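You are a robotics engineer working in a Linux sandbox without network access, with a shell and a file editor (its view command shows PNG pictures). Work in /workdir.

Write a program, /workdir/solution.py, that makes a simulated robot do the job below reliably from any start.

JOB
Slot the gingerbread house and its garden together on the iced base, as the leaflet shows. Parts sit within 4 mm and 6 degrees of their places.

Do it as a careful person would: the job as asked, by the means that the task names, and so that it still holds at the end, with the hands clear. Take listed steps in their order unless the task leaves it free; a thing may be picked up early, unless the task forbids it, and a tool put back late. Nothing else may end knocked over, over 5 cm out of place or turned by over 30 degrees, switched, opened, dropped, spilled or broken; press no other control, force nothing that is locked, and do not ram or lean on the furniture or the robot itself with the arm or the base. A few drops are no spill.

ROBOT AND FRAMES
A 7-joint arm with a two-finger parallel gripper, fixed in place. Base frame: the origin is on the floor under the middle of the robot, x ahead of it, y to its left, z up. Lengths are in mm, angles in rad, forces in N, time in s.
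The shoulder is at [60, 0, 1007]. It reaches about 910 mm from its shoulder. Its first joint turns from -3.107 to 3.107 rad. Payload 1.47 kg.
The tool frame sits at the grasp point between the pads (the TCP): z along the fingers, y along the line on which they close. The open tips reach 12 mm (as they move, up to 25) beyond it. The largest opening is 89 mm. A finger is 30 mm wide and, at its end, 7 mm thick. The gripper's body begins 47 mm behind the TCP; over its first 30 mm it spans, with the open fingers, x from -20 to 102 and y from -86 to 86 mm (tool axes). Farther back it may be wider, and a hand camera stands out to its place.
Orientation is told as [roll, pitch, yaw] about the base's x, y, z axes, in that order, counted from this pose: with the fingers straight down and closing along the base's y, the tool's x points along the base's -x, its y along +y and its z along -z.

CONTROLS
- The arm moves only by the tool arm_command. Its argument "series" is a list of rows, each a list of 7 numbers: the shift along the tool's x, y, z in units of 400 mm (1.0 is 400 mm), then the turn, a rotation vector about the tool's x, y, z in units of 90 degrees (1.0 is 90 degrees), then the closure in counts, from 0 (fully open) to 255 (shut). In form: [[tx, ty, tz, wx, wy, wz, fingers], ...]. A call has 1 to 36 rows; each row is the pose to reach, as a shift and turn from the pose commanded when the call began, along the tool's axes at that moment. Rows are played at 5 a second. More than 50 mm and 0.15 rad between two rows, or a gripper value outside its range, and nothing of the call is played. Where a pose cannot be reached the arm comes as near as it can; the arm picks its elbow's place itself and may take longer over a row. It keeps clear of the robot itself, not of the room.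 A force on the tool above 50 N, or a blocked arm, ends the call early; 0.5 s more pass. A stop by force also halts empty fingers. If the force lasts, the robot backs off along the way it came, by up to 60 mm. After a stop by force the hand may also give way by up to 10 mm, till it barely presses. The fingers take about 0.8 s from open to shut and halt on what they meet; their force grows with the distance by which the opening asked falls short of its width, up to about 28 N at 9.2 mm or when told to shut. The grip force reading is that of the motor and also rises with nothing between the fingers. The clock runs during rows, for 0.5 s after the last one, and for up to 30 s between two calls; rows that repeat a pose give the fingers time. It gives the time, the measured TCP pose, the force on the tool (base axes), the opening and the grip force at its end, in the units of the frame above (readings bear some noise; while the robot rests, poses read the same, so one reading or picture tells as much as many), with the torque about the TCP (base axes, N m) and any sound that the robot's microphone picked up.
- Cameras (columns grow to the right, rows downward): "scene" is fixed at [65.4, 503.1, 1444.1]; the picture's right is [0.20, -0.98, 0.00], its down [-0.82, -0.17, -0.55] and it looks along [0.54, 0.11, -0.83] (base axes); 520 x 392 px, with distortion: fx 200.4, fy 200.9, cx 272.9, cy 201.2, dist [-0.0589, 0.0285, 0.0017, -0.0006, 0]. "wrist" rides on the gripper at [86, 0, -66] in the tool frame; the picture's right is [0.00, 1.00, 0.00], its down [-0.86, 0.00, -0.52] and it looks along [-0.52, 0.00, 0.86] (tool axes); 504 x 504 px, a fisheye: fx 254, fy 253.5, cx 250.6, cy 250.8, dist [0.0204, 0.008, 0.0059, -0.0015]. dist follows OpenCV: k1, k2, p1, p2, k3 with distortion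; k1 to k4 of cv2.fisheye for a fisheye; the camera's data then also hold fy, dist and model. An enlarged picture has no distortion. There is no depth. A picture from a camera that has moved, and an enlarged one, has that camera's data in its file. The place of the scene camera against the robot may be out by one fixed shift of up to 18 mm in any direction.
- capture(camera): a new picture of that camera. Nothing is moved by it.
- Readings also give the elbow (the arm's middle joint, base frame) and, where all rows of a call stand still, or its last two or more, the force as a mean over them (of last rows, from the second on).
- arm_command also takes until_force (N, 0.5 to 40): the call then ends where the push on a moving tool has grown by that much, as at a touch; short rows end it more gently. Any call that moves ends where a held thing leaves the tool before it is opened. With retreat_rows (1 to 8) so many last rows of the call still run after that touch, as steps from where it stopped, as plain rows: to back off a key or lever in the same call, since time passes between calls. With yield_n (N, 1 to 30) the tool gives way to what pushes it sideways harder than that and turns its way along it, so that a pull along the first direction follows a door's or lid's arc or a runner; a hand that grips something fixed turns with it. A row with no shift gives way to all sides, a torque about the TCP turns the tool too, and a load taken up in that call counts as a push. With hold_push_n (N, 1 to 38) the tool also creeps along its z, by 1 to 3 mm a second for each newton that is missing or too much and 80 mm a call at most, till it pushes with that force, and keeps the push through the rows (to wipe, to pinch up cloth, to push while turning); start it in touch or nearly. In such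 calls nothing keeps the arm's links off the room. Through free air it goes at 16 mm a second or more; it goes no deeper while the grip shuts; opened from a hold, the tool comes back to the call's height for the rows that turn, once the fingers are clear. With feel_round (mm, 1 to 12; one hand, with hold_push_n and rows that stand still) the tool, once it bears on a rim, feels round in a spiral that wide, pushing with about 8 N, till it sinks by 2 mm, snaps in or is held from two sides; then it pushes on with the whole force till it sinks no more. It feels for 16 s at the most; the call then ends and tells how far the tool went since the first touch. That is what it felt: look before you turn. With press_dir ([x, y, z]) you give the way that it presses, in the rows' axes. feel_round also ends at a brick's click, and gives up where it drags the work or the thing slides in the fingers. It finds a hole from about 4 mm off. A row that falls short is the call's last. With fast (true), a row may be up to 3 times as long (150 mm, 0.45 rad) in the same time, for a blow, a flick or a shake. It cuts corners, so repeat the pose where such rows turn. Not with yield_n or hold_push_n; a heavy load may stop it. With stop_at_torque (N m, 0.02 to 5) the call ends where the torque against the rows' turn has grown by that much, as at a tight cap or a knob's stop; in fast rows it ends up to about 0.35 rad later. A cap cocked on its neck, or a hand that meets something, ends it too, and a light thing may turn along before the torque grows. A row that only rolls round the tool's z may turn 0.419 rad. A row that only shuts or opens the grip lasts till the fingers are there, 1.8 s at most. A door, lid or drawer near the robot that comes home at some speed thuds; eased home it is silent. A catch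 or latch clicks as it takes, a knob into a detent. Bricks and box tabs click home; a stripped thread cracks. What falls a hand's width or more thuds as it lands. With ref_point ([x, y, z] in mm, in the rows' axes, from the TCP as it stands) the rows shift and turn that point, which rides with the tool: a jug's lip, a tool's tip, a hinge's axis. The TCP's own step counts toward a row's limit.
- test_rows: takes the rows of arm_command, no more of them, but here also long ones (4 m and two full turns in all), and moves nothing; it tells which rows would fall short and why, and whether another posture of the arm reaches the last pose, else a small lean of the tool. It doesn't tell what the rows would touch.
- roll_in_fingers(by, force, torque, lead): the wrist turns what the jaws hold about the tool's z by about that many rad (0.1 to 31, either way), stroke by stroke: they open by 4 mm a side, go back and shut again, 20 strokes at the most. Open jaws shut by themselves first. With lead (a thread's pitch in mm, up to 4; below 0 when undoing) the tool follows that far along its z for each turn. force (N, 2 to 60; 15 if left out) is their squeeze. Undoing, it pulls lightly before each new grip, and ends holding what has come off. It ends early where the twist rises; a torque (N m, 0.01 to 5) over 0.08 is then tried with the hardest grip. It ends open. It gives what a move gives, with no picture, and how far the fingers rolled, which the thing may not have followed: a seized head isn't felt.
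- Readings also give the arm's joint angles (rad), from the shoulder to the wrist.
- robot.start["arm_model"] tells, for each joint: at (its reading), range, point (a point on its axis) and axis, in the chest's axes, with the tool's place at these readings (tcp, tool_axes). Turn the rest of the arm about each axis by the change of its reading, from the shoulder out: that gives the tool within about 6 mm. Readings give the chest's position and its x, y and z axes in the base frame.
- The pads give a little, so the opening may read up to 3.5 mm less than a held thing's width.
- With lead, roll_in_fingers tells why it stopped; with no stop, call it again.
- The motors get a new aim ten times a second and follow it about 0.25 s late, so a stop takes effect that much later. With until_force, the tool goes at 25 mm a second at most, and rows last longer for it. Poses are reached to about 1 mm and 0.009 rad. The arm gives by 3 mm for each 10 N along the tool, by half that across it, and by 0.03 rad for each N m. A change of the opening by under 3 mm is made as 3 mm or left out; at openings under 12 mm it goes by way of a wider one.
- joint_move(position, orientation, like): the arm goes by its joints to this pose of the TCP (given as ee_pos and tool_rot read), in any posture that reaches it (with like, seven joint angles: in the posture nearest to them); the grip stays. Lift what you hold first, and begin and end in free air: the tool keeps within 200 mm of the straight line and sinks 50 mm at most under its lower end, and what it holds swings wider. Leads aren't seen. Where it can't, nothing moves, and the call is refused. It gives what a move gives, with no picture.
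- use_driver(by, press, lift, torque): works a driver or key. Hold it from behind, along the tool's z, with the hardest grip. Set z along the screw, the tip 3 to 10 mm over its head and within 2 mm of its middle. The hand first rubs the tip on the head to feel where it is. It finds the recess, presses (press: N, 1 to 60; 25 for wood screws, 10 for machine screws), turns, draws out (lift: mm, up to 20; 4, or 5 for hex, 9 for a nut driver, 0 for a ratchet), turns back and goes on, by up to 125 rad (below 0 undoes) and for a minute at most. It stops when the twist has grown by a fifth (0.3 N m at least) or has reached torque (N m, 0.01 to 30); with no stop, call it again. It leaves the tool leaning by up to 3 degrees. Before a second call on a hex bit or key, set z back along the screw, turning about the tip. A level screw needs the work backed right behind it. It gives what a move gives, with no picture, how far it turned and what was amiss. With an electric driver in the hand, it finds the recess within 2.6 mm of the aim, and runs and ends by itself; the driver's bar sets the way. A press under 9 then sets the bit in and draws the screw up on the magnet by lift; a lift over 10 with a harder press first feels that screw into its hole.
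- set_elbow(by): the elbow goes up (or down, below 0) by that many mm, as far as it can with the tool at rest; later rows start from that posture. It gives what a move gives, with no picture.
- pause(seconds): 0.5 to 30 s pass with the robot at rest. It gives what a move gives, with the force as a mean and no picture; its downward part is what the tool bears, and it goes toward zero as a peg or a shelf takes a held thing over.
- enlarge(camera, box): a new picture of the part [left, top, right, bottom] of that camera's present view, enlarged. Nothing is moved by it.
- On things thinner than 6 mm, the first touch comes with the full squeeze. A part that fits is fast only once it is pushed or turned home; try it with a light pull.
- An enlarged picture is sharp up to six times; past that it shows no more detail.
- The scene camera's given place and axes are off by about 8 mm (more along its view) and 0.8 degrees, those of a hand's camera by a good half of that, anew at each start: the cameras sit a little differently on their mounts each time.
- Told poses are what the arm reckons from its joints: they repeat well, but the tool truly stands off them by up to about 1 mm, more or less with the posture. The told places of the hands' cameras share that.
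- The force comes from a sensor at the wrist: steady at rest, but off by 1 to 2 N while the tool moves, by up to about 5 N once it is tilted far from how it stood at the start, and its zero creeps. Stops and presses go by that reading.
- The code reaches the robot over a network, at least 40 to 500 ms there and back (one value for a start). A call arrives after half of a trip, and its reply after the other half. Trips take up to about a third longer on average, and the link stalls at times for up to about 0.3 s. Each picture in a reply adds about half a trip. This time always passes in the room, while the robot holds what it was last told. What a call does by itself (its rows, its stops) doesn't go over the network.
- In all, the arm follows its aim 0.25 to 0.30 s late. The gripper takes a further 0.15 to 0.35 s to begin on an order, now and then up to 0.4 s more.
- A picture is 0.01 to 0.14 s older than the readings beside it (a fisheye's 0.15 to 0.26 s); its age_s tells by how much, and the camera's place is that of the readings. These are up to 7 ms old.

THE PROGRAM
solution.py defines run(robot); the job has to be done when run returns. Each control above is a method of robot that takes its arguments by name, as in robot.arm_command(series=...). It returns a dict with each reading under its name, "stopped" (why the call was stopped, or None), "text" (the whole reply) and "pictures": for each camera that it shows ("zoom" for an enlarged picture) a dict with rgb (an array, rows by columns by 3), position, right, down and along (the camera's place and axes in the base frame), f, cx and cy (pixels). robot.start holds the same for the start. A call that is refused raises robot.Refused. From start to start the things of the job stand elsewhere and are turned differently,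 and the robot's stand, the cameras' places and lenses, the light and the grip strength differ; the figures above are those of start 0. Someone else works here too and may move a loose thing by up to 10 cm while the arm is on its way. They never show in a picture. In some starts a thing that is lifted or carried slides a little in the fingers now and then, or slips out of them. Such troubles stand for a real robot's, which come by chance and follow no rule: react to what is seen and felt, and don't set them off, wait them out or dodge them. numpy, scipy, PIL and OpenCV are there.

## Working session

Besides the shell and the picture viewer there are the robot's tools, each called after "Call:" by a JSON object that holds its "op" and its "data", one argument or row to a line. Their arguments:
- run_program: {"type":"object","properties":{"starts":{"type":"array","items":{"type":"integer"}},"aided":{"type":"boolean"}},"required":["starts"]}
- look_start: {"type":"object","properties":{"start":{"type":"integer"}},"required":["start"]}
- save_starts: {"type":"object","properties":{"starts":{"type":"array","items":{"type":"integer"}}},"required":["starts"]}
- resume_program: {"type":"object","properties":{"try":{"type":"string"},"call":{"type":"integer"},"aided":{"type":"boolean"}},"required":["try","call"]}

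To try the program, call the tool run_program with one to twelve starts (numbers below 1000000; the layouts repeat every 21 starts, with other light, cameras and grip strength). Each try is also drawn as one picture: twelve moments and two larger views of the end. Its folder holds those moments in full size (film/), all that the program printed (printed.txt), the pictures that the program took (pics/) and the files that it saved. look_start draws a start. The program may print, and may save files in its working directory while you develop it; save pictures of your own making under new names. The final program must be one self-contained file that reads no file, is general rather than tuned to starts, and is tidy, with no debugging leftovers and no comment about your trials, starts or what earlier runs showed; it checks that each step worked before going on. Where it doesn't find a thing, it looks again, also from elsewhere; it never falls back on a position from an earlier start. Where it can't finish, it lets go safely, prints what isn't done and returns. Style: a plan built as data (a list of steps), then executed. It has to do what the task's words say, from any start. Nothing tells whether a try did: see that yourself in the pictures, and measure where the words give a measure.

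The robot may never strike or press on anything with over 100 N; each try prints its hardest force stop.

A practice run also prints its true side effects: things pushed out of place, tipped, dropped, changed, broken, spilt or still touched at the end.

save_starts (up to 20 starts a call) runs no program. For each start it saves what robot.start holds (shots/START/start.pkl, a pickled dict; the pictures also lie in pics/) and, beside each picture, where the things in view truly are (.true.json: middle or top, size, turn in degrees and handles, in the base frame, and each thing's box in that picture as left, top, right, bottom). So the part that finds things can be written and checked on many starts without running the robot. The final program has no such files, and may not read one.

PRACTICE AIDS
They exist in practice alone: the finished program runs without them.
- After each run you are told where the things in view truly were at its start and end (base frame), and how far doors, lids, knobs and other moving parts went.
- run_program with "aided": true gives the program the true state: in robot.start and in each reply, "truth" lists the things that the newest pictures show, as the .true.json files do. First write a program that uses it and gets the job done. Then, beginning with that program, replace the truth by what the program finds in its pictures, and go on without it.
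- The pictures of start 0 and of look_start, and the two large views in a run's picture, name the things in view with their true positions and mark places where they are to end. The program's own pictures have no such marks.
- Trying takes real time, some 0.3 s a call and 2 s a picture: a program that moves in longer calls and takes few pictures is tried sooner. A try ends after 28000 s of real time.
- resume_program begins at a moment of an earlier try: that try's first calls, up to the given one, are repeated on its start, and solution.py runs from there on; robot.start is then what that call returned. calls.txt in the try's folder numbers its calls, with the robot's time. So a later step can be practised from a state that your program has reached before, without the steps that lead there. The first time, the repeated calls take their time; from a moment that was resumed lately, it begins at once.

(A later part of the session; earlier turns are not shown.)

```bash
cd /workdir && cat src/80_build.py dev/hooks.py
```

```text
# ---------------------------------------------------------------------------------------------
# Doing the steps
# ---------------------------------------------------------------------------------------------

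class Builder:
    """Carries out the plan.

    The arm goes on for about the overrun before a drop is felt.
    """

    ROUNDS, OVERRUN, TOLERANCE = 10, 70.0, np.array([4, 6 * DEG])

    def __init__(self, robot):
        self.arm = Arm(robot)
        self.kinematics = self.arm.kinematics
        self.mover = Mover(self.arm, [])
        self.scene = Scene(Eyes(robot, self.arm), self.mover)
        self.planner, self.base = Planner(self.scene), self.scene.base

    def prepare(self):
        self.arm.fingers(gap_for(THICK))
        views = self.scene.survey()
        for part in self.scene.parts:
            if part.step.board is None:
                with suppress(Trouble):
                    self.scene.find(part, views)
        with suppress(Trouble):
            self.draw_rack_near()

    def draw_rack_near(self):
        """Pulls the rack round a little by one of its parts, if its far parts are hard to reach."""
        rack, kinematics = self.scene.boards["rack"], self.kinematics
        load = self.scene.load(rack)
        others = [body for body in self.scene.bodies if body not in load and body is not self.scene.table]
        far = [part for part in load[1:] if part.kind in (WALLS, GABLES)]
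        middle = shift(*RACK.centre)

        def moved(x, y, degrees):
            return rack.pose @ middle @ spot(x, y, 0, degrees * DEG) @ inverse(middle)

        def effort(x, y, degrees):
            total = 3 * any((x, y, degrees)) + np.hypot(x, y) / 30 + abs(degrees) / 15
            for part in far:
                grips, widths, costs = grips_of(part.kind)
                usual = (grips[:, 2, 2] < -0.7) & (widths == THICK)
                poses = moved(x, y, degrees) @ part.local @ grips[usual]
                total += np.min(costs[usual] + 2 * leaning(poses) + 2 * kinematics.strain(shift(z=25) @ poses))
            return total

        shifts = [(0, 0)] + [tuple(point) for radius in (20, 38) for point in circle(radius, 0, 0, 7, np.pi, 2 * np.pi)]
        moves = sorted(((*point, degrees) for point in shifts for degrees in range(-21, 22, 7)),
                       key=lambda move: effort(*move))
        for move in moves[:moves.index((0, 0, 0))]:
            way = steps_through([rack.pose, moved(*move)], 8, 0.05)
            if clearance(RACK, way, others, 7).min() >= min(6, clearance(RACK, rack.pose, others, 7)[0] - 1):
                return self.drag(rack, way[-1])

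    def drag(self, board, goal):
        """Slides a board over the table by a part that stands in it."""
        for handle in [part for part in self.scene.load(board)[1:] if part.kind is FENCES]:
            transfer = self.planner.best(handle, [Place(handle.pose, board, 0)])
            if transfer:
                grip = self.grasp(handle, transfer).grip
                way = steps_through([board.pose, goal], 2, 0.01)
                self.arm.follow([T @ handle.local @ grip for T in way], step=3, swing=0.02, until_force=25)
                board.local = self.arm.pose @ inverse(handle.local @ grip)
                self.let_go(transfer.width)
                return self.scene.find_board(board, self.scene.measure_board)

    def grasp(self, part, transfer):
        """Looks at the part on the way to it, and closes the fingers on it. Returns the transfer as gripped."""
        arm = self.arm
        arm.fingers(gap_for(transfer.width))
        for back, closely in ((2.5 * STANDOFF, False), (STANDOFF, True)):
            T = part.pose @ transfer.grip @ shift(z=-back)
            if self.kinematics.postures(T)[1][0] == np.inf or self.mover.room(T)[0] < 3:
                T = part.pose @ transfer.grip @ shift(z=-STANDOFF)
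            self.mover.travel(T)
            if not self.scene.measure(part, closely):
                raise Trouble(f"the {part.name} isn't where it was")
        T = part.pose @ transfer.grip
        if not arm.follow([T @ shift(z=4 - STANDOFF), T], step=4.5, until_force=4.5) and apart(arm.pose, T)[0] > 2.5:
            self.let_go(transfer.width)
            raise Trouble(f"the fingers met something at the {part.name}")
        lean = np.arctan2(*part.pose[2, 1:3])
        if part.parent and transfer.width < 10 and DEG < abs(lean) < 12 * DEG:
            part.local = part.local @ shift(z=5) @ turn(X, -lean) @ shift(z=-5)
            arm.follow([part.pose @ transfer.grip], step=3, swing=0.04, until_force=4.5)
        off = between(part.pose @ transfer.grip, arm.pose) * (1, 0, 1, 0, 1, 0)
        arm.fingers(transfer.width - part.kind.squeeze)
        if not (arm.holds and -3.6 < arm.opening - transfer.width < 2.5):
            self.let_go(transfer.width)
            raise Trouble(f"the fingers missed the {part.name}")
        return transfer._replace(grip=transfer.grip @ twist(off))

    def let_go(self, width):
        self.arm.fingers(gap_for(width))
        self.arm.follow([self.arm.aim @ shift(z=-STANDOFF)], step=10)

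    def is_covered(self, part):
        others = [other for other in self.scene.parts if other is not part and other in self.scene.bodies]
        return part.parent is self.base and clearance(part.shape, shift(z=20) @ part.pose, others, 1)[0] < -2

    def way_up(self):
        """The move that frees a loose part once it is held: straight up, or aslant from under something."""
        def rubbing(way):
            poses = [shift(*way * distance) @ self.arm.aim for distance in range(4, 37, 4)]
            return ramp(-self.mover.room(poses, 2), -1, 2).sum() - way[2] + self.kinematics.strain(poses[-1]) / 10

        return 30 * min([Z] + [unit((x, y, z)) for z in (6, 2, 0.8, 0.2) for x, y in circle(1, count=8)], key=rubbing)

    def pick(self, part):
        """Takes the part up."""
        arm, depth = self.arm, part.step.entry if part.parent is self.base else STOCK_DEPTH
        if self.is_covered(part):
            raise Trouble(f"something rests on the {part.name}")
        transfer = self.grasp(part, self.planner.next_transfer(part))
        origin = Place(part.pose, part.parent, depth)
        Hold(arm.tool, part, transfer, origin)
        if not arm.follow([shift(*((depth + 9) * Z if origin.parent else self.way_up())) @ arm.aim], step=4):
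            raise Trouble(f"the {part.name} didn't come up")

    def sits(self, part):
        """Tells whether the part is in its place. At first it has to be well within the tolerance."""
        there = part in self.scene.bodies and not part.rides_on(self.arm.tool)
        return there and np.max(part.error(self.base) / self.TOLERANCE) < (0.75 if part.puts < 3 else 0.95)

    def put(self, part):
        """Sets the held part where it is to go, lets go and looks at it."""
        hold = part.parent
        Insertion(self.scene, part).run()
        reached, part.puts = part.pose, part.puts + 1
        part.put(hold.place.goal(), self.base)
        if not self.sits(part):
            part.put(reached)
        self.let_go(hold.width)
        if not self.scene.examine(part, from_here=True):
            raise Trouble(f"the {part.name} isn't where it was put")
        if part.parent and not self.sits(part):
            self.scene.examine(part)

    def recover(self, part):
        """Finds out how things stand after a trouble."""
        arm, scene = self.arm, self.scene
        if part.rides_on(arm.tool):
            hold = part.parent
            if arm.holds:
                return scene.find_board(self.base, scene.measure_board)
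            part.put(part.pose)
            scene.forget(part)
            back, on = ((place.goal() - part.pose)[:3, 3] * (1, 1, 0) for place in (hold.origin, hold.place))
            if min(np.linalg.norm(back), np.linalg.norm(on)) < 15:
                place = hold.place if np.linalg.norm(on) < 15 else hold.origin
                part.put(place.goal(), place.parent)
                scene.know(part)
            else:
                part.put(shift(*unit(back) * min(np.linalg.norm(back), self.OVERRUN)) @ part.pose)
            self.let_go(hold.width)
        if part in scene.bodies and part.parent:
            scene.find_board(part.parent, scene.measure_board)
            if scene.examine(part):
                return
        scene.forget(part)

    def achieve(self, part):
        """Works on one step till its part sits in its place."""
        for _ in range(self.ROUNDS):
            try:
                if part not in self.scene.bodies:
                    self.scene.find(part)
                if not self.sits(part):
                    if not part.rides_on(self.arm.tool):
                        self.pick(part)
                    self.put(part)
                if self.sits(part):
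                    return part.put(part.pose, self.base)
            except Trouble:
                with suppress(Trouble):
                    self.recover(part)
        raise Trouble(f"the {part.name} can't be put in its place")

    def inspect(self, part):
        """Looks at a finished step once more, and mends it if it no longer holds."""
        if not self.is_covered(part):
            if not (self.scene.examine(part) and self.sits(part)) and not self.scene.examine(part):
                self.scene.forget(part)
            self.achieve(part)

    def build(self):
        self.prepare()
        for stage in (self.achieve, self.inspect):
            for part in self.scene.parts:
                stage(part)

    def withdraw(self):
        """Sets down what the hand may still hold, and takes the hand clear."""
        arm, scene = self.arm, self.scene
        for part in [part for part in scene.parts if part.rides_on(arm.tool)]:
            hold = part.parent
            with suppress(Trouble):
                self.mover.travel(shift(z=hold.origin.entry + 15) @ hold.origin.pose @ inverse(part.pose) @ arm.pose)
            arm.follow([shift(z=scene.table.position[2] - arm.pose[2, 3]) @ arm.aim], step=4, until_force=3)
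            part.put(part.pose)
            self.let_go(hold.width)
        with suppress(Trouble):
            self.mover.overview(np.clip(bearing(self.kinematics.outward(self.base.position)), -2, 2), 0)


def run(robot):
    builder = Builder(robot)
    try:
        builder.build()
    except (Trouble, robot.Refused) as trouble:
        print(f"Stopped: {trouble}.")
    left = [part.name for part in builder.scene.parts if not builder.sits(part)]
    with suppress(robot.Refused):
        builder.withdraw()
    print(f"Not in place: {', '.join(left)}." if left else "The house and its garden are built.")


# ---- development hooks ----
import pickle, traceback, time as _time
np.set_printoptions(precision=2, suppress=True, linewidth=200)
DEV = dict(n=0, t=0.0, truth={}, log=open('dev.log', 'w'))
def LOG(*a):
    print('%6.1f' % DEV['t'], *a, file=DEV['log'], flush=True)
def dg(s): return np.r_[s[:3], s[3:] / DEG]
def _draw(view, outlines):
    im = np.ascontiguousarray(view.picture['rgb'][..., ::-1]).copy()
    for o in outlines:
        if o.view is not view: continue
        u = view.project(carry(o.body.pose, o.points)); m = o.matched()
        for p, g in zip(u, m):
            cv2.circle(im, tuple(np.clip(np.round(p * 4), -9999, 9999).astype(int).tolist()), 4, (255, 255, 0) if g > .3 else (255, 0, 255), -1, cv2.LINE_AA, 2)
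    return cv2.resize(im, (504, 504 * im.shape[0] // im.shape[1]))
_fit = Fit.__init__
def _fit2(self, views, bodies, free, scenery, reach, priors=None):
    before = {f: f.local for f in free}; t0 = _time.process_time()
    DEV['n'] += 1
    _fit(self, views, bodies, free, scenery, reach, priors)
    ims = [_draw(v, self.outlines) for v in views[:4]]; h = max(i.shape[0] for i in ims)
    cv2.imwrite('fit%03d.jpg' % DEV['n'], np.hstack([np.pad(i, ((0, h - i.shape[0]), (0, 0), (0, 0))) for i in ims]), [1, 88])
    sup = ' '.join('%s %d/%.2f' % (b.name.replace(' ', '_'), *self.support(b)) for b in bodies if self.support(b)[0] > 0 or b in free or b.parent in free and type(b.parent) is Hold)
    LOG('  fit%03d' % DEV['n'], '%.1fs' % (_time.process_time() - t0), sup[:230])
    for f in list(free)[:3]:
        LOG('       ', getattr(f, 'name', type(f).__name__), dg(between(before[f], f.local)), ('IH %s sd %s' % (dg(between(f.first, f.local)), dg(self.spread(f)))) if type(f) is Hold else '')
Fit.__init__ = _fit2
_vote = vote
def vote(views, pattern, *a, **k):
    s, T = _vote(views, pattern, *a, **k); LOG('  vote', len(views), len(pattern), '%.2f' % s, T[:2, 3], '%.0f' % (bearing(T[:, 0]) / DEG)); return s, T
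_take = Arm.take
def _take2(self, reply, aim=None):
    DEV['t'] = reply['t']; DEV['reply'] = reply; _take(self, reply, aim)
    if self.stopped: LOG('  STOP', str(self.stopped)[:70], reply['ft_force'], 'w', self.opening)
    elif aim is not None and apart(aim, self.pose)[0] > 3: LOG('  SHORT', dg(between(aim, self.pose)), self.joints, reply['text'][-150:].replace('\n', ' '))
Arm.take = _take2
_choose = choose_transfer
def choose_transfer(k, part, *a):
    t0 = _time.process_time(); tr = _choose(k, part, *a)
    LOG('  grip', None if tr is None else (tr.grip[:3, 3].round(), tr.grip[:3, 0].round(1), 'lean %.0f %.0f cost %.1f' % (lean_of(part.pose @ tr.grip) / DEG, lean_of(tr.place.goal() @ tr.grip) / DEG, tr.cost), 'w', tr.width, 'to', carry(inverse(DEV['B'].base.pose), tr.place.position).round()), '%.1fs' % (_time.process_time() - t0)); return tr
def _wrap(cls, name, after=None):
    f = getattr(cls, name)
    def g(self, *a, **k):
        r = f(self, *a, **k); after(self, a, k, r); return r
    setattr(cls, name, g)
def _held(arm):
    B = DEV['B']
    for p in B.scene.parts:
        if p.rides_on(arm.tool):
            return min((dg(between(B.base.pose @ p.step.place @ y, p.pose)) for y in p.kind.symmetries), key=lambda s: abs(s[3:]).max())
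_wrap(Arm, 'follow', lambda s, a, k, r: k.get('until_force') and LOG('  guarded', r, _held(s), DEV['reply']['ft_force']))
_wrap(Arm, 'settle', lambda s, a, k, r: LOG('  settle', _held(s)))
_wrap(Arm, 'fingers', lambda s, a, k, r: s.holds and LOG('  closed', s.opening, 'F', DEV['reply']['grip_force'], 'joints', s.joints))
_wrap(Scene, 'measure_held', lambda s, a, k, r: LOG('  held', _held(s.mover.arm), 'IH', dg(between(a[0].parent.first, a[0].parent.local)).round(1), 'w', s.mover.arm.opening, _truth(a[0])))
_wrap(Scene, 'examine', lambda s, a, k, r: LOG('  examined', r, min((dg(between(s.base.pose @ a[0].step.place @ y, a[0].pose)) for y in a[0].kind.symmetries), key=lambda s: abs(s[3:]).max()).round(1), _truth(a[0])))
_wrap(Scene, 'oddities', lambda s, a, k, r: LOG('  oddities', np.round(r[:6]).tolist()))
_wrap(Scene, 'recognise', lambda s, a, k, r: LOG('  RECOGNISE', r, a[1].round(), a[0].middle.round(1), a[0].pose[2, :3], _truth(a[0])))
_wrap(Builder, 'way_up', lambda s, a, k, r: LOG('  way_up', r))
_wrap(Scene, 'find_nose', lambda s, a, k, r: LOG('  nose', r, a[0].position, a[0].pose[:3, 2], '%.1f' % (bearing(a[0].pose[:, 0]) / DEG)))
_wrap(Builder, 'drag', lambda s, a, k, r: LOG('  dragged, off goal', dg(between(a[1], a[0].pose))))
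_wrap(Insertion, 'probe', lambda s, a, k, r: LOG('  PROBE', a[0], 'at', dg(s.error()), 'F', r[0], 'end %.1f' % s.far_end(*r)))
_route = Mover.route
def _route2(self, goal):
    t0 = _time.process_time(); r = _route(self, goal)
    if len(r) > 1: LOG('  route', (r[0][:3, 3] - self.arm.pose[:3, 3]).round(), (r[-2][:3, 3] - goal[:3, 3]).round(), '%.1fs' % (_time.process_time() - t0))
    return r
Mover.route = _route2
_move = Builder.achieve
def _move2(self, part, *a):
    if self.sits(part): return _move(self, part, *a)
    LOG('MOVE', part.name); r = _move(self, part, *a)
    LOG('DONE', part.name, min((dg(between(self.base.pose @ part.step.place @ y, part.pose)) for y in part.kind.symmetries), key=lambda s: abs(s[3:]).max())); return r
Builder.achieve = _move2
_trouble = Trouble.__init__
def _trouble2(self, *a):
    LOG('TROUBLE', *a); _trouble(self, *a)
Trouble.__init__ = _trouble2
_init = Builder.__init__
def _init2(self, robot): DEV['B'] = self; _init(self, robot)
Builder.__init__ = _init2
_run = run
def run(robot):
    try: _run(robot)
    except Exception as e:
        LOG(traceback.format_exc()); print('EXC', repr(e))
_elbow = Arm.raise_elbow
def _elbow2(self):
    q, t = self.joints, DEV['t']; _elbow(self); LOG('  elbow', q, self.joints, '%.1fs' % (DEV['t'] - t))
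Arm.raise_elbow = _elbow2
_wrap(Arm, 'jump', lambda s, a, k, r: LOG('  jump', r, s.joints))
def pack(v): return dict(pic=v.picture, cam='wrist' if v.camera is DEV['B'].scene.eyes.cameras['wrist'] else 'scene', carrier=v.carrier.local, hand=v.hand.local, w=round(DEV['B'].arm.opening))
DEV['looks'] = []
def _look_after(s, a, k, v):
    B = DEV['B']
    DEV['looks'].append(dict(cam=a[0], carrier=v.carrier.local, hand=v.hand.local, w=round(s.arm.opening), t=DEV['t'], fit=DEV['n'] + 1, camlocal=v.camera.local, gains=v.camera.gains,
                             bodies=[(b.name, b.pose, getattr(b.parent, 'name', None if b.parent is None else 'held')) for b in B.scene.bodies]))
    pickle.dump(DEV['looks'], open('looks.pkl', 'wb'))
_wrap(Eyes, 'look', _look_after)

def _truth(p):
    """the true middle in the part's believed frame, and true yaw and tilt"""
    c = carry(p.pose, p.shape.centre); key = p.name.split()[-1]
    ts = [x for x in DEV['truth'] if key in x['name'] and np.linalg.norm(np.array(x['centre']) - c) < 30]
    if not ts: return ''
    x = min(ts, key=lambda x: np.linalg.norm(np.array(x['centre']) - c))
    return 'TRUE %s yaw %.1f tilt %s' % (carry(inverse(p.pose), x['centre']).round(1) - p.shape.centre.round(1), (x['yaw'] - bearing(p.pose[:, 0]) / DEG + 90) % 180 - 90, x['tilt'])
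class _Spy:
    def __init__(s, r): s.r = r
    def note(s, x): DEV['truth'] = x.get('truth', []) + [t for t in DEV['truth'] if DEV.get('tt') == DEV['t']]; DEV['tt'] = DEV['t']; return x
    def capture(s, **k): return s.note(s.r.capture(**k))
    def enlarge(s, **k): return s.note(s.r.enlarge(**k))
_wrap(Eyes, '__init__', lambda s, a, k, r: setattr(s, 'robot', _Spy(s.robot)))
_wrap(Scene, 'measure', lambda s, a, k, r: LOG('  measured', r, _truth(a[0])))

# ---- resuming ----
DEV['calls'] = 0; DEV['states'] = []
class _Robot:
    def __init__(s, r):
        s._r, s.start, s.Refused = r, dict(r.start), r.Refused
        if 'STATE' in globals():
            s.start.update(STATE['start']); DEV['calls'] = STATE['call']
            s.start['pictures'] = {k: s.capture(camera=k)['pictures'][k] for k in ('scene', 'wrist')}
    def __getattr__(s, name):
        f = getattr(s._r, name)
        def g(**k):
            DEV['calls'] += 1; r = f(**k)
            if 'sound' in r['text'].lower() or 'hear' in r['text'].lower(): LOG('  SOUND', [l for l in r['text'].split('\n') if 'sound' in l.lower() or 'hear' in l.lower()])
            return r
        return g
_run2 = run
def run(robot): _run2(_Robot(robot))
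def _dump(B):
    s = B.arm.robot.start
    DEV['states'].append(dict(t=DEV['t'], call=DEV['calls'], start={k: s[k] for k in ('arm_model', 'chest axes', 'chest position')},
        cams={k: (c.local, c.gains) for k, c in B.scene.eyes.cameras.items()},
        bodies=[(b.name, b.pose, getattr(b.parent, 'name', None)) for b in B.scene.bodies]))
    pickle.dump(DEV['states'], open('states.pkl', 'wb'))
_move3 = Builder.achieve
def _move4(self, part, *a):
    if not self.sits(part): _dump(self)
    return _move3(self, part, *a)
Builder.achieve = _move4
def _restore(self):
    sc = self.scene; named = {b.name: b for b in sc.parts + list(sc.boards.values()) + [sc.table, sc.leaflet]}
    for k, (T, g) in STATE['cams'].items(): sc.eyes.cameras[k].local, sc.eyes.cameras[k].gains = T, g
    for n, T, p in STATE['bodies']: named[n].put(T)
    for n, T, p in STATE['bodies']:
        named[n].put(T, named.get(p)); sc.know(named[n])
if 'STATE' in globals(): Builder.prepare = _restore

def _build_on(self):
    self.prepare(); P = self.scene.parts; failed = []
    for k, p in enumerate(P):
        if k in (6, 7, 8) and any(j in failed for j in (0, 1, 3, 4, 6, 7)[:k - 2]) or k in (11, 12) and k - 2 in failed or k in (3, 4) and failed and min(failed) < 2: continue
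        try: self.achieve(p)
        except Trouble as e:
            LOG('FAILED', p.name); print('FAILED', p.name); failed.append(k)
            if p.rides_on(self.arm.tool): self.withdraw()
    LOG('INSPECT')
    for p in P:
        if self.sits(p): self.inspect(p)
Builder.build = _build_on
Builder.ROUNDS = 7
```

```bash
cd /workdir && cat src/30_views.py src/40_fit.py src/45_search.py
```

```text
# ---------------------------------------------------------------------------------------------
# Pictures
# ---------------------------------------------------------------------------------------------

def likeness(colour, pixels):
    """How much white-balanced pixels, with white near 1, look like one of the kit's colours."""
    top, bottom = pixels.max(-1), pixels.min(-1)
    red, green, blue = np.moveaxis(pixels, -1, 0)
    hue = np.arctan2(np.sqrt(3) * (green - blue), 2 * red - green - blue) / DEG
    strength = (top - bottom) / (top + 0.05)

    def tinted(low, high, least, soft=5):
        return ramp(hue, low - soft, low) * ramp(-hue, -high - soft, -high) * ramp(strength, 0.6 * least, least)

    if colour == BROWN:
        return tinted(13, 36, 0.33)
    if colour == ORANGE:
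        return tinted(20, 45, 0.5)
    if colour == RED:
        return tinted(-14, 6, 0.4)
    if colour == LIGHT_GREEN:
        return tinted(72, 108, 0.35, 8)
    if colour == DARK_GREEN:
        return tinted(120, 160, 0.45, 8)
    if colour == MINT:
        return tinted(115, 165, 0.13, 12) * ramp(-strength, -0.55, -0.42) * ramp(top, 0.2, 0.35)
    if colour == CHOCOLATE:
        return ramp(-top, -0.5, -0.35)
    return ramp(-strength, -0.2, -0.1) * ramp(top, 0.35, 0.55)


class Camera(Frame):
    """Where a camera sits, and the gains that take out its colour cast."""

    def __init__(self, local):
        super().__init__(local)
        self.gains = np.ones(3)


def told_pose(picture):
    axes = np.c_[picture["right"], picture["down"], picture["along"]]
    return pose(Rotation.from_matrix(axes).as_matrix(), picture["position"])


class View:
    """A picture, with the camera that took it, what carried that camera, and the hand as it was."""

    def __init__(self, picture, camera, carrier, hand_body):
        self.picture, self.camera, self.carrier, self.hand = picture, camera, carrier, hand_body
        self.height, self.width = picture["rgb"].shape[:2]
        self.focus = np.array([picture["f"], picture.get("fy", picture["f"])])
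        self.middle = np.array([picture["cx"], picture["cy"]])
        self.balance()

    def balance(self):
        pixels = self.picture["rgb"] * self.camera.gains
        self.pixels = (pixels / max(np.percentile(pixels.min(-1), 85), 110)).astype(np.float32)

    @property
    def pose(self):
        return self.carrier.pose @ self.camera.local

    def project(self, points):
        x, y, z = np.moveaxis(carry(inverse(self.pose), points), -1, 0)
        model, k = self.picture.get("model"), self.picture.get("dist")
        if model == "fisheye":
            radius = np.hypot(x, y) + 1e-9
            angle = np.arctan2(radius, z)
            bent = angle * np.polyval([k[3], k[2], k[1], k[0], 1], np.minimum(angle, 1.5) ** 2) / radius
            a, b = x * bent, y * bent
        else:
            a, b = x / np.maximum(z, 1e-3), y / np.maximum(z, 1e-3)
        if model == "radial":
            square = np.minimum(a * a + b * b, 9)
            bent = np.maximum(np.polyval([k[4], k[1], k[0], 1], square), 0.8)
            a, b = (a * bent + 2 * k[2] * a * b + k[3] * (square + 2 * a * a),
                    b * bent + 2 * k[3] * a * b + k[2] * (square + 2 * b * b))
        return np.stack([a, b], -1) * self.focus + self.middle

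    def shows(self, places, border=2.0):
        inside = ((places > border) & (places < np.array([self.width, self.height]) - 1 - border)).all(-1)
        if self.picture.get("model") == "fisheye":
            inside &= np.linalg.norm(places - self.middle, axis=-1) < 275
        return inside

    def sample(self, places, image=None):
        places = np.clip(places, -10, 1000).astype(np.float32)
        return cv2.remap(self.pixels if image is None else image, places[..., 0], places[..., 1],
                         cv2.INTER_LINEAR, borderMode=cv2.BORDER_REPLICATE)

    def cover(self, bodies, margin=0.0):
        """The pixels that the bodies may cover."""
        mask = np.zeros((self.height, self.width), np.uint8)
        eye = inverse(self.pose)
        for body in bodies:
            for solid in body.shape.solids:
                points = carry(body.pose, solid.edges.points)
                seen = carry(eye, points)
                points = points[unit(seen)[:, 2] > 0.15]
                if len(points) > 2:
                    hull = cv2.convexHull(np.clip(self.project(points), -5000, 5000).astype(np.int32))
                    width = np.clip(2 * margin * self.focus[0] / np.linalg.norm(seen, axis=1).mean(), 1, 80)
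                    cv2.fillConvexPoly(mask, hull, 1)
                    cv2.polylines(mask, [hull], True, 1, int(width))
        return mask

    def trace(self, points, bodies):
        """How far the rays to the points go, and the colour of what they meet."""
        origin = self.pose[:3, 3]
        rays = unit(points - origin)
        depth, colour = np.full(len(rays), np.inf), np.full(len(rays), -1)
        for body in list(bodies) + [self.hand]:
            T = body.pose
            for solid in body.shape.solids:
                hit = solid.hit(carry(inverse(T), origin), rays @ T[:3, :3], 1.5 if body is self.hand else 0)
                colour[hit < depth] = solid.colour
                depth = np.minimum(depth, hit)
        return depth, colour


# ---------------------------------------------------------------------------------------------
# Measuring poses by fitting outlines to pictures
# ---------------------------------------------------------------------------------------------

def freedom(shifts, degrees):
    """How far a frame may be off, along and about its own axes."""
    return np.r_[np.broadcast_to(shifts, 3), np.broadcast_to(degrees, 3) * DEG] + 1e-6


class Outline:
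    """The part of a body's outline that a view should show, and where the picture has it.

    A bright ground eats into an outline and a dark one adds to it: it has grown by that many mm.
    """

    def __init__(self, view, body, scenery, growth):
        self.view, self.body, self.growth = view, body, growth
        T, edges, eye = body.pose, body.shape.edges, view.pose[:3, 3]
        rays = unit(edges.points - carry(inverse(T), eye))
        left, right = (edges.left * rays).sum(1), (edges.right * rays).sum(1)
        across = np.cross(edges.tangents, rays)
        keep = (left * right < 0) & (np.linalg.norm(across, axis=1) > 0.25) & (edges.colours != PLAIN)
        keep &= view.shows(view.project(carry(T, edges.points)), 6)
        outward = unit(across * np.sign((across * (edges.left + edges.right)).sum(1))[:, None])[keep]
        points, colours = edges.points[keep], edges.colours[keep]
        distance = np.linalg.norm(carry(T, points) - eye, axis=1)
        depth, behind = view.trace(carry(T, points + 0.8 * outward), scenery)
        clear = (depth > distance - 1) & ((behind != colours) | (colours == WHITE))
        depth, _ = view.trace(carry(T, points - 0.8 * outward), [b for b in scenery if b is not body])
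        clear &= depth > distance - 1
        self.points, self.outward, self.colours = points[clear], outward[clear], colours[clear]
        self.tangents = edges.tangents[keep][clear]
        self.places = self.normals = self.scales = self.weights = None

    def search(self, reach):
        """Looks for each edge point in the picture, up to reach mm to either side."""
        view, T, points = self.view, self.body.pose, self.points + self.growth * self.outward
        places = view.project(carry(T, points))
        along = unit(view.project(carry(T, points + 0.1 * self.tangents)) - places)
        normals = along[:, ::-1] * (1, -1)
        scales = ((view.project(carry(T, points + 0.1 * self.outward)) - places) * normals).sum(1) / 0.1
        normals, scales = normals * np.sign(scales)[:, None], np.abs(scales)
        span = np.clip(reach * scales, 1.5, 70)
        offsets = np.arange(-np.ceil(span.max()) - 6, np.ceil(span.max()) + 6.1, 0.5)
        line = places[:, None] + offsets[:, None] * normals[:, None]
        profile = sum(view.sample(line + k * along[:, None]) for k in (-1, 0, 1)) / 3
        slope = np.linalg.norm(gaussian_filter1d(profile, 1.6, axis=1, order=1), axis=2)
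        like = np.zeros(slope.shape)
        for colour in np.unique(self.colours):
            like[self.colours == colour] = likeness(colour, profile[self.colours == colour])
        brightness = profile.min(2)
        inner = np.where((offsets < 0) & (offsets > -span[:, None] - 6), brightness, 0).max(1, keepdims=True)
        like *= np.where(self.colours[:, None] == WHITE, ramp(brightness / (inner + 0.01), 0.65, 0.85), 1)
        like = uniform_filter1d(like, 4, axis=1)
        peak = (slope >= np.roll(slope, 1, 1)) & (slope > np.roll(slope, -1, 1))
        border = np.maximum(np.roll(like, 5, 1) * (1 - np.roll(like, -6, 1)), self.body.shape.gloss)
        score = peak * ramp(slope, 0.008, 0.05) * border
        score *= (np.abs(offsets) <= span[:, None]) * view.shows(line, 3)
        best = np.argmax(score * (1 - 0.6 * (offsets / span[:, None]) ** 2), 1).clip(1, len(offsets) - 2)
        rows = np.arange(len(best))
        before, at, after = (slope[rows, best + k] for k in (-1, 0, 1))
        found = offsets[best] + 0.25 * np.clip((before - after) / (before - 2 * at + after - 1e-9), -1, 1)
        self.places, self.normals, self.scales = places + found[:, None] * normals, normals, scales + 1e-6
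        self.weights = ramp(score[rows, best], 0.08, 0.5)

    def misses(self):
        """By how many pixels each edge point misses, and how that changes as the point shifts."""
        points = carry(self.body.pose, self.points + self.growth * self.outward)
        places = self.view.project(points + np.r_[np.zeros((1, 3)), 0.01 * np.eye(3)][:, None])
        offsets = ((places - self.places) * self.normals).sum(2)
        return points, offsets[0], (offsets[1:] - offsets[0]).T / 0.01

    def matched(self):
        return self.weights * (np.abs(self.misses()[1]) < 0.6 + 0.45 * self.scales)


class Fit:
    """Moves the free frames till the bodies' outlines lie on the edges in the views.

    An edge has no say in a shift that hardly moves it, such as a shift along a plate seen edge on.
    """

    FAINT, GROWTH = 0.12, 0.15

    def __init__(self, views, bodies, free, scenery, reach, priors=None):
        self.free, self.before = free, {frame: frame.local for frame in free}
        self.priors = self.before | (priors or {})
        self.outlines, self.information = [], None
        reaches = [reach * 0.55 ** k for k in range(8) if reach * 0.55 ** k > 0.8] + [0.7, 0.7]
        for k, reach in enumerate(reaches):
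            if k % 2 == 0:
                growths = {(outline.view, outline.body): outline.growth for outline in self.outlines}
                outlines = [Outline(*pair, scenery, growths.get(pair, 0)) for pair in product(views, bodies)]
                self.outlines = [outline for outline in outlines if len(outline.points) > 3]
            for outline in self.outlines:
                outline.search(reach)
            for tolerance in (0.6, 0.3, 0.2, 0.15):
                self.improve(reach * tolerance)

    def improve(self, tolerance):
        frames, growths = list(self.free), [outline.growth for outline in self.outlines]
        stiffness = np.concatenate([self.free[frame] for frame in frames] + [[self.GROWTH] * len(growths)]) ** -2
        information = np.diag(stiffness)
        pull = stiffness * np.concatenate([between(self.priors[frame], frame.local) for frame in frames] + [growths])
        for outline, which in zip(self.outlines, np.eye(len(growths))):
            points, misses, slopes = outline.misses()
            rates = np.zeros((len(points), len(frames), 6))
            for k, frame in enumerate(frames):
                view = outline.view
                sign = outline.body.rides_on(frame) - (view.carrier.rides_on(frame) or frame is view.camera)
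                if sign:
                    T = view.pose if frame is view.camera else frame.pose
                    own = slopes @ T[:3, :3]
                    own *= np.abs(unit(own)) > self.FAINT
                    rates[:, k] = sign * np.c_[own, np.cross(carry(inverse(T), points), own)]
            rates = np.c_[rates.reshape(len(points), -1), np.outer(outline.scales, which)]
            weights = outline.weights / (1 + (misses / (0.3 + tolerance * outline.scales)) ** 2) ** 2
            weights = weights / (0.7 + 0.2 * outline.scales) ** 2
            information += rates.T @ (weights[:, None] * rates)
            pull += rates.T @ (weights * misses)
        steps, grown = np.split(np.linalg.solve(information, -pull), [6 * len(frames)])
        for frame, step in zip(frames, steps.reshape(-1, 6)):
            frame.local = frame.local @ twist(step)
        for outline, step in zip(self.outlines, grown):
            outline.growth = np.clip(outline.growth + step, -0.7, 0.4)
        self.information = information

    def undo(self, frames=None):
        for frame in self.free if frames is None else frames:
            frame.local = self.before[frame]

    def support(self, body, view=None):
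        """How many of the body's edge points were found in their place, and what share that is."""
        matches = [outline.matched() for outline in self.outlines
                   if outline.body is body and view in (None, outline.view)]
        matches = np.concatenate(matches + [[0]])
        return matches.sum(), matches.mean() / body.shape.clarity

    def finds(self, body):
        found, share = self.support(body)
        return found >= 15 and share >= 0.4

    def spread(self, frame):
        """How far off the frame may still be."""
        k = 6 * list(self.free).index(frame)
        return np.sqrt(np.diag(np.linalg.inv(self.information))[k:k + 6])


# ---------------------------------------------------------------------------------------------
# Finding things from afar by their colours
# ---------------------------------------------------------------------------------------------

TABLE_HEIGHT = 740.0
CELL = 4.0
MAP = np.stack(np.meshgrid(np.arange(-350, 1150, CELL), np.arange(-900, 1100, CELL), indexing="ij"), -1)


def plane(height):
    return np.concatenate([MAP, np.full(MAP.shape[:2] + (1,), height)], -1)


def marks(colour, weight, points, height=0.0, frame=np.eye(4)):
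    """Points of a thing, counted from the table, that should show a colour (or not, by the weight)."""
    points = np.array(points, float)
    if points.shape[1] == 2:
        points = np.c_[points, np.zeros(len(points))]
    return [(colour, weight / len(points), point) for point in carry(shift(z=height) @ frame, points)]


def both_sides(points):
    return list(points) + [(-point[0], *point[1:]) for point in points if point[0]]


BASE_BLANKS = both_sides([(0, 40), (20, 25), (20, 55), (80, 20), (80, 70), (115, 15), (65, -30), (65, -60),
                          (20, -80), (0, 97), (120, -68)]) + [(112, 70)]
BASE_MARKS = (marks(INK, 1.6, both_sides([(45, y) for y in (-8, 20, 40, 60, 88)] + [(0, 0), (25, 0), (0, 80), (25, 80)]
                                         + [(x, -94) for x in (52, 78, 104)] + [(102, -35), (92, -35), (102, -45)]
                                         + [(0, -32 - 21 * k) for k in range(4)]) + [(-112, 70)], BOARD)
              + marks(INK, -1.6, BASE_BLANKS, BOARD) + marks(WHITE, 0.3, BASE_BLANKS, BOARD))
RACK_BLANKS = both_sides(list(product((20, 66, 110), (-30, -90, -150, -210))) + [(60, -240), (115, -240)])
RACK_MARKS = (marks(INK, 1.6, both_sides(list(product((20, 66, 112), (0, -60)))
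                                         + [(34, -120), (100, -120), (45, -180), (87, -180), (0, -235)]), BOARD)
              + marks(INK, -1.6, RACK_BLANKS, BOARD) + marks(WHITE, 0.3, RACK_BLANKS, BOARD))
FULL_RACK_MARKS = (marks(BROWN, 0.3, both_sides([(x, y, 60) for x in (40, 66, 92) for y in (0, -60)]), 0)
                   + marks(BROWN, 0.15, both_sides([(x, -180, 35) for x in (45, 66, 87)]))
                   + marks(DARK_GREEN, 0.3, [(x + dx, -120, 35) for x in (-100, -34) for dx in (-10, 10)])
                   + marks(LIGHT_GREEN, 0.3, [(x + dx, -120, 35) for x in (100, 34) for dx in (-10, 10)])
                   + marks(WHITE, 0.1, both_sides([(0, -180), (60, -240), (115, -240), (120, -200)]), BOARD))
TRAY_MARKS = (marks(MINT, 0.6, both_sides([(125, y) for y in (70, 0, -80, -150, -205)] + [(0, 70), (0, 0), (60, -205)]),
                    BOARD)
              + marks(MINT, -0.6, both_sides([(150, y) for y in (60, -70, -200)] + [(90, 98), (90, -234)]), BOARD))
FULL_TRAY_MARKS = (TRAY_MARKS + marks(MINT, -0.4, both_sides(list(product((30, 98), (-48, 0, 48)))), BOARD)
                   + marks(BROWN, 0.4, both_sides(list(product((64,), (-54, -24, 24, 54)))), BOARD + THICK))
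LEAFLET_BLANKS = [(-100, 65), (-95, 35), (25, 65), (55, 45), (185, 50), (185, 20), (175, 285), (-165, 248), (190, 240),
                  (125, 235), (-105, 145), (-50, 145), (30, 20)]
LEAFLET_MARKS = (marks(INK, 1.6, [(x, 287) for x in range(-185, 100, 40)]
                       + [(-78, 232), (0, 228), (83, 232), (181, 205), (-152, 145), (-78, 112), (7, 145), (88, 145),
                          (173, 150), (-155, 55), (-30, 68), (-35, 55), (108, 62), (132, 62)], frame=LEANING)
                 + marks(INK, -1.6, LEAFLET_BLANKS, frame=LEANING) + marks(WHITE, 0.3, LEAFLET_BLANKS, frame=LEANING))


def colour_map(view, colour, height, ink_width):
    """How much each cell of a level plane shows a colour, and whether it is in view."""
    places = view.project(plane(height))
    pixels = view.sample(places)
    if colour == INK:
        brightness = pixels.min(-1)
        paper = cv2.morphologyEx(brightness, cv2.MORPH_CLOSE, np.ones((int(ink_width / CELL),) * 2))
        like = (1 - brightness / (paper + 0.02)) * ramp(paper, 0.35, 0.55)
    else:
        like = likeness(colour, pixels)
    seen = view.shows(places) & (view.sample(places, view.cover([view.hand], 2)) == 0)
    return np.float32([like * seen, seen])


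def vote(views, pattern, table, ink_width=24.0, blur=3.0, near=None):
    """The spot on the table, anywhere or near a pose, where a pattern of marks fits the views best, and how well."""
    maps, rim, best = {}, 85, (-np.inf, None)
    for colour, z in {(colour, round(point[2] / 10) * 10) for colour, _, point in pattern}:
        like, seen = sum(colour_map(view, colour, table + z, ink_width) for view in views)
        maps[colour, z] = np.pad(cv2.GaussianBlur(like / np.maximum(seen, 1), None, blur / CELL), rim)
    rows, columns = MAP.shape[:2]
    yaws, beyond = np.arange(0, 360, 3) * DEG, np.zeros((rows, columns), bool)
    if near is not None:
        yaws, beyond = bearing(near[:, 0]) + np.arange(-30, 31, 2) * DEG, np.linalg.norm(MAP - near[:2, 3], axis=2) > 160
    for yaw in yaws:
        score = -np.float32(beyond)
        cells = np.round(carry(turn(Z, yaw), [point for _, _, point in pattern])[:, :2] / CELL).astype(int) + rim
        for (colour, weight, point), (i, j) in zip(pattern, cells):
            score += np.float32(weight) * maps[colour, round(point[2] / 10) * 10][i:i + rows, j:j + columns]
        if score.max() > best[0]:
            best = score.max(), spot(*MAP[np.unravel_index(score.argmax(), score.shape)], table, yaw)
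    return best


def corners_and_curves(view, hidden, height):
    """How much each cell of a level plane shows edges that run in several directions, and whether it is in view."""
    places = view.project(plane(height))
    seen = cv2.erode(np.uint8(view.shows(places, 8) & (view.sample(places, hidden) == 0)), np.ones((3, 3)))
    slopes = np.array(np.gradient(np.log(view.sample(places) + 0.15), axis=(0, 1)))
    along, across = slopes * (seen / np.maximum(np.sqrt((slopes ** 2).sum((0, 3))) / 0.35, 1))[..., None]
    a, b, c, seen = (cv2.GaussianBlur(np.float32(image), None, 14 / CELL) for image in
                     ((along * along).sum(2), (along * across).sum(2), (across * across).sum(2), seen))
    return np.array([np.sqrt(np.maximum((a + c) / 2 - np.hypot((a - c) / 2, b), 0)), seen])


@lru_cache(maxsize=None)
def skin_of(shape):
    """Points spread over the skin of a shape, with their normals and colours."""
    points = np.random.default_rng(0).uniform(shape.low - 1, shape.high + 1, (60000, 3))
    points = points[np.abs(shape.distance(points)) < 0.4][:160]
    nearest = np.argmin([solid.distance(points, 3) + 0.3 * (solid.colour == PLAIN) for solid in shape.solids], 0)
    colours = np.array([solid.colour for solid in shape.solids])[nearest]
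    slopes = [shape.distance(points + step) - shape.distance(points - step) for step in 0.6 * np.eye(3)]
    return np.float32(points), np.float32(unit(np.stack(slopes, -1))), np.minimum(colours, WHITE)


class Sheet:
    """What a view shows round a point: a lost part's colours, where nothing known explains them, and borders."""

    CELL, HALF = 1.5, 110

    def __init__(self, view, shape, near, known):
        eye = view.pose[:3, 3]
        sight, self.distance = unit(near - eye), np.linalg.norm(near - eye)
        right = unit(np.cross(sight, view.pose[:3, 1]))
        self.frame, self.shape = pose(np.c_[right, np.cross(sight, right), sight], eye), shape
        steps = np.arange(-self.HALF, self.HALF + 1) * self.CELL
        points = carry(self.frame, np.stack(np.meshgrid(steps, steps, self.distance, indexing="ij"), -1)[:, :, 0])
        places = view.project(points)
        depth, expected = (column.reshape(len(steps), -1) for column in view.trace(points.reshape(-1, 3), known))
        seen = view.shows(places, 6) & (view.sample(places, view.cover([view.hand], 2)) == 0)
        seen[[0, -1]] = seen[:, [0, -1]] = False
        self.depth = np.float32(minimum_filter(depth * (unit(points - eye) @ sight), 3) + 3)
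        pixels = view.sample(places, cv2.GaussianBlur(view.pixels, None, 1))
        self.evidence = np.zeros((WHITE + 1,) + seen.shape, np.float32)
        for colour in set(skin_of(shape)[2]) - {WHITE}:
            like = minimum_filter(maximum_filter(likeness(colour, pixels), 5), 3)
            like -= grey_opening(np.maximum(like, ~seen), int(2 * shape.radius / self.CELL))
            explained = maximum_filter(np.isin(expected, (colour, PLAIN)), 3)
            self.evidence[colour] = np.clip(2 * like - 1, shape.gloss - 1, np.where(explained, 0.15, 1)) * seen
        slopes = np.array(np.gradient(np.log(pixels + 0.1), axis=(0, 1)))
        strength = np.sqrt((slopes ** 2).sum((0, 3))) + 1e-6
        square = np.linalg.norm(np.tensordot(circle(1, count=16)[:8], slopes, 1), axis=3) / strength
        borders = np.float32(ramp(strength, 0.03, 0.3) * square ** 6 * seen)
        self.borders = borders - uniform_filter(borders, (1, 9, 9))

    def cells(self, points):
        """Where points in the sheet's frame are seen, and whether they are in the open."""
        cells = points[..., :2] * (self.distance / self.CELL / np.maximum(points[..., 2:], 1)) + (self.HALF + 0.5)
        i, j = np.moveaxis(cells.astype(int).clip(0, 2 * self.HALF), -1, 0)
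        return i, j, points[..., 2] < self.depth[i, j]

    def speaks_for(self, points):
        i, j, clear = self.cells(carry(inverse(self.frame), points))
        return self.evidence[list(set(skin_of(self.shape)[2]) - {WHITE})].max(0)[i, j] * clear

    def agreement(self, poses):
        """How well the part, at each of the poses, shows its colours and has borders along its outline."""
        points, normals, colours = skin_of(self.shape)
        poses = np.float32(inverse(self.frame) @ poses)
        points, normals = carry_many(poses, points), normals @ poses[:, :3, :3].transpose(0, 2, 1)
        facing = -(normals @ np.float32(unit(points[:, 0]))[..., None])[..., 0]
        sectors = np.round(np.arctan2(normals[..., 1], normals[..., 0]) * (8 / np.pi)).astype(int) % 8
        i, j, clear = self.cells(points)
        return (clear * (self.evidence[colours, i, j] * np.maximum(facing, 0)
                         + 2 * self.borders[sectors, i, j] * np.maximum(1 - 3 * np.abs(facing), 0))).mean(1)


def likely_poses(sheets, kind, near, relief):
    """The poses of a part that best explain the sheets: some at rest on level ground, and some turned any way.

    The relief holds the height of the ground in each cell of the map.
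    """
    rng, shape, count = np.random.default_rng(0), kind.shape, 20000
    middle, skin = shift(*shape.centre), skin_of(shape)[0]
    cloud = rng.uniform((*near[:2] - 150, relief.min()), (*near[:2] + 150, relief.min() + 150), (10 * count, 3))
    says = np.array([sheet.speaks_for(cloud) for sheet in sheets], float)
    coloured = np.exp(2.5 * says.sum(0)) * (says.max(0) > 0) + 1e-9
    close = np.exp(-np.sum((cloud - near) ** 2, 1) / 25 ** 2)
    seeds = rng.choice(cloud, count, p=0.75 * coloured / coloured.sum() + 0.25 * close / close.sum())
    level = rng.choice([turn(Z, yaw * DEG) @ stood(shape, rest) for yaw in range(0, 360, 5) for rest in kind.rests], count)
    askew = np.tile(np.eye(4), (count, 1, 1))
    askew[:, :3, :3] = Rotation.from_quat(rng.normal(size=(count, 4))).as_matrix()

    def ground(points):
        cells = np.round((points[..., :2] - MAP[0, 0]) / CELL).astype(int).clip(0, np.array(relief.shape) - 1)
        return relief[cells[..., 0], cells[..., 1]]

    def scores(poses):
        if len(poses) > 400:
            return np.concatenate([scores(batch) for batch in np.array_split(poses, len(poses) // 400 + 1)])
        points = carry_many(poses, skin[::4] - shape.centre)
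        heights = points[..., 2] - ground(points)
        return (sum(sheet.agreement(poses @ inverse(middle)) for sheet in sheets)
                - 2 * np.mean(heights < -3, 1) - 0.15 * ramp(heights.min(1), 6, 15))

    found = []
    for poses, free, wanted in ((level, np.array([1, 1, 0, 0, 0, 1]), 4), (askew, np.ones(6), 5)):
        touching = carry_many(poses, rng.choice(skin, (count, 1)))[:, 0]
        poses[:, :3, 3] += (seeds - touching) * free[:3]
        poses = poses @ middle
        poses[:, 2, 3] += ground(poses[:, :3, 3]) * (1 - free[2])
        poses = poses[np.argsort(-scores(poses))[:200]]
        for size in np.geomspace(1, 0.1, 14):
            steps = rng.normal(size=(len(poses), 24, 6)) * free * size * freedom(0.15 * shape.radius, 14)
            steps[:, 0] = 0
            tries = poses[:, None].repeat(24, 1)
            tries[..., :3, :3] = (Rotation.from_rotvec(steps[..., 3:].reshape(-1, 3)).as_matrix().reshape(-1, 24, 3, 3)
                                  @ tries[..., :3, :3])
            tries[..., :3, 3] += steps[..., :3]
            poses = tries[np.arange(len(poses)), scores(tries.reshape(-1, 4, 4)).reshape(-1, 24).argmax(1)]
        best = []
        for T in poses[np.argsort(-scores(poses))] @ inverse(middle):
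            outline = carry(T, shape.points[::10])
            if all(shape.distance(carry(inverse(other), outline), 20).max() > 0.15 * shape.radius for other in best):
                best.append(T)
            if len(best) == wanted:
                break
        found += best
    return found


def grey_gains(pixels):
    """The gains that make the bright, pale ones among these pixels grey."""
    pixels = pixels.reshape(-1, 3).astype(float)
    pale = pixels[(pixels.max(1) < 250) & (np.ptp(pixels, axis=1) < 0.3 * pixels.max(1))]
    if len(pale) < 20:
        return np.ones(3)
    bright = pale[pale.sum(1) >= np.percentile(pale.sum(1), 70)]
    colour = np.median(bright / bright.mean(1, keepdims=True), axis=0)
    return colour.mean() / colour
```

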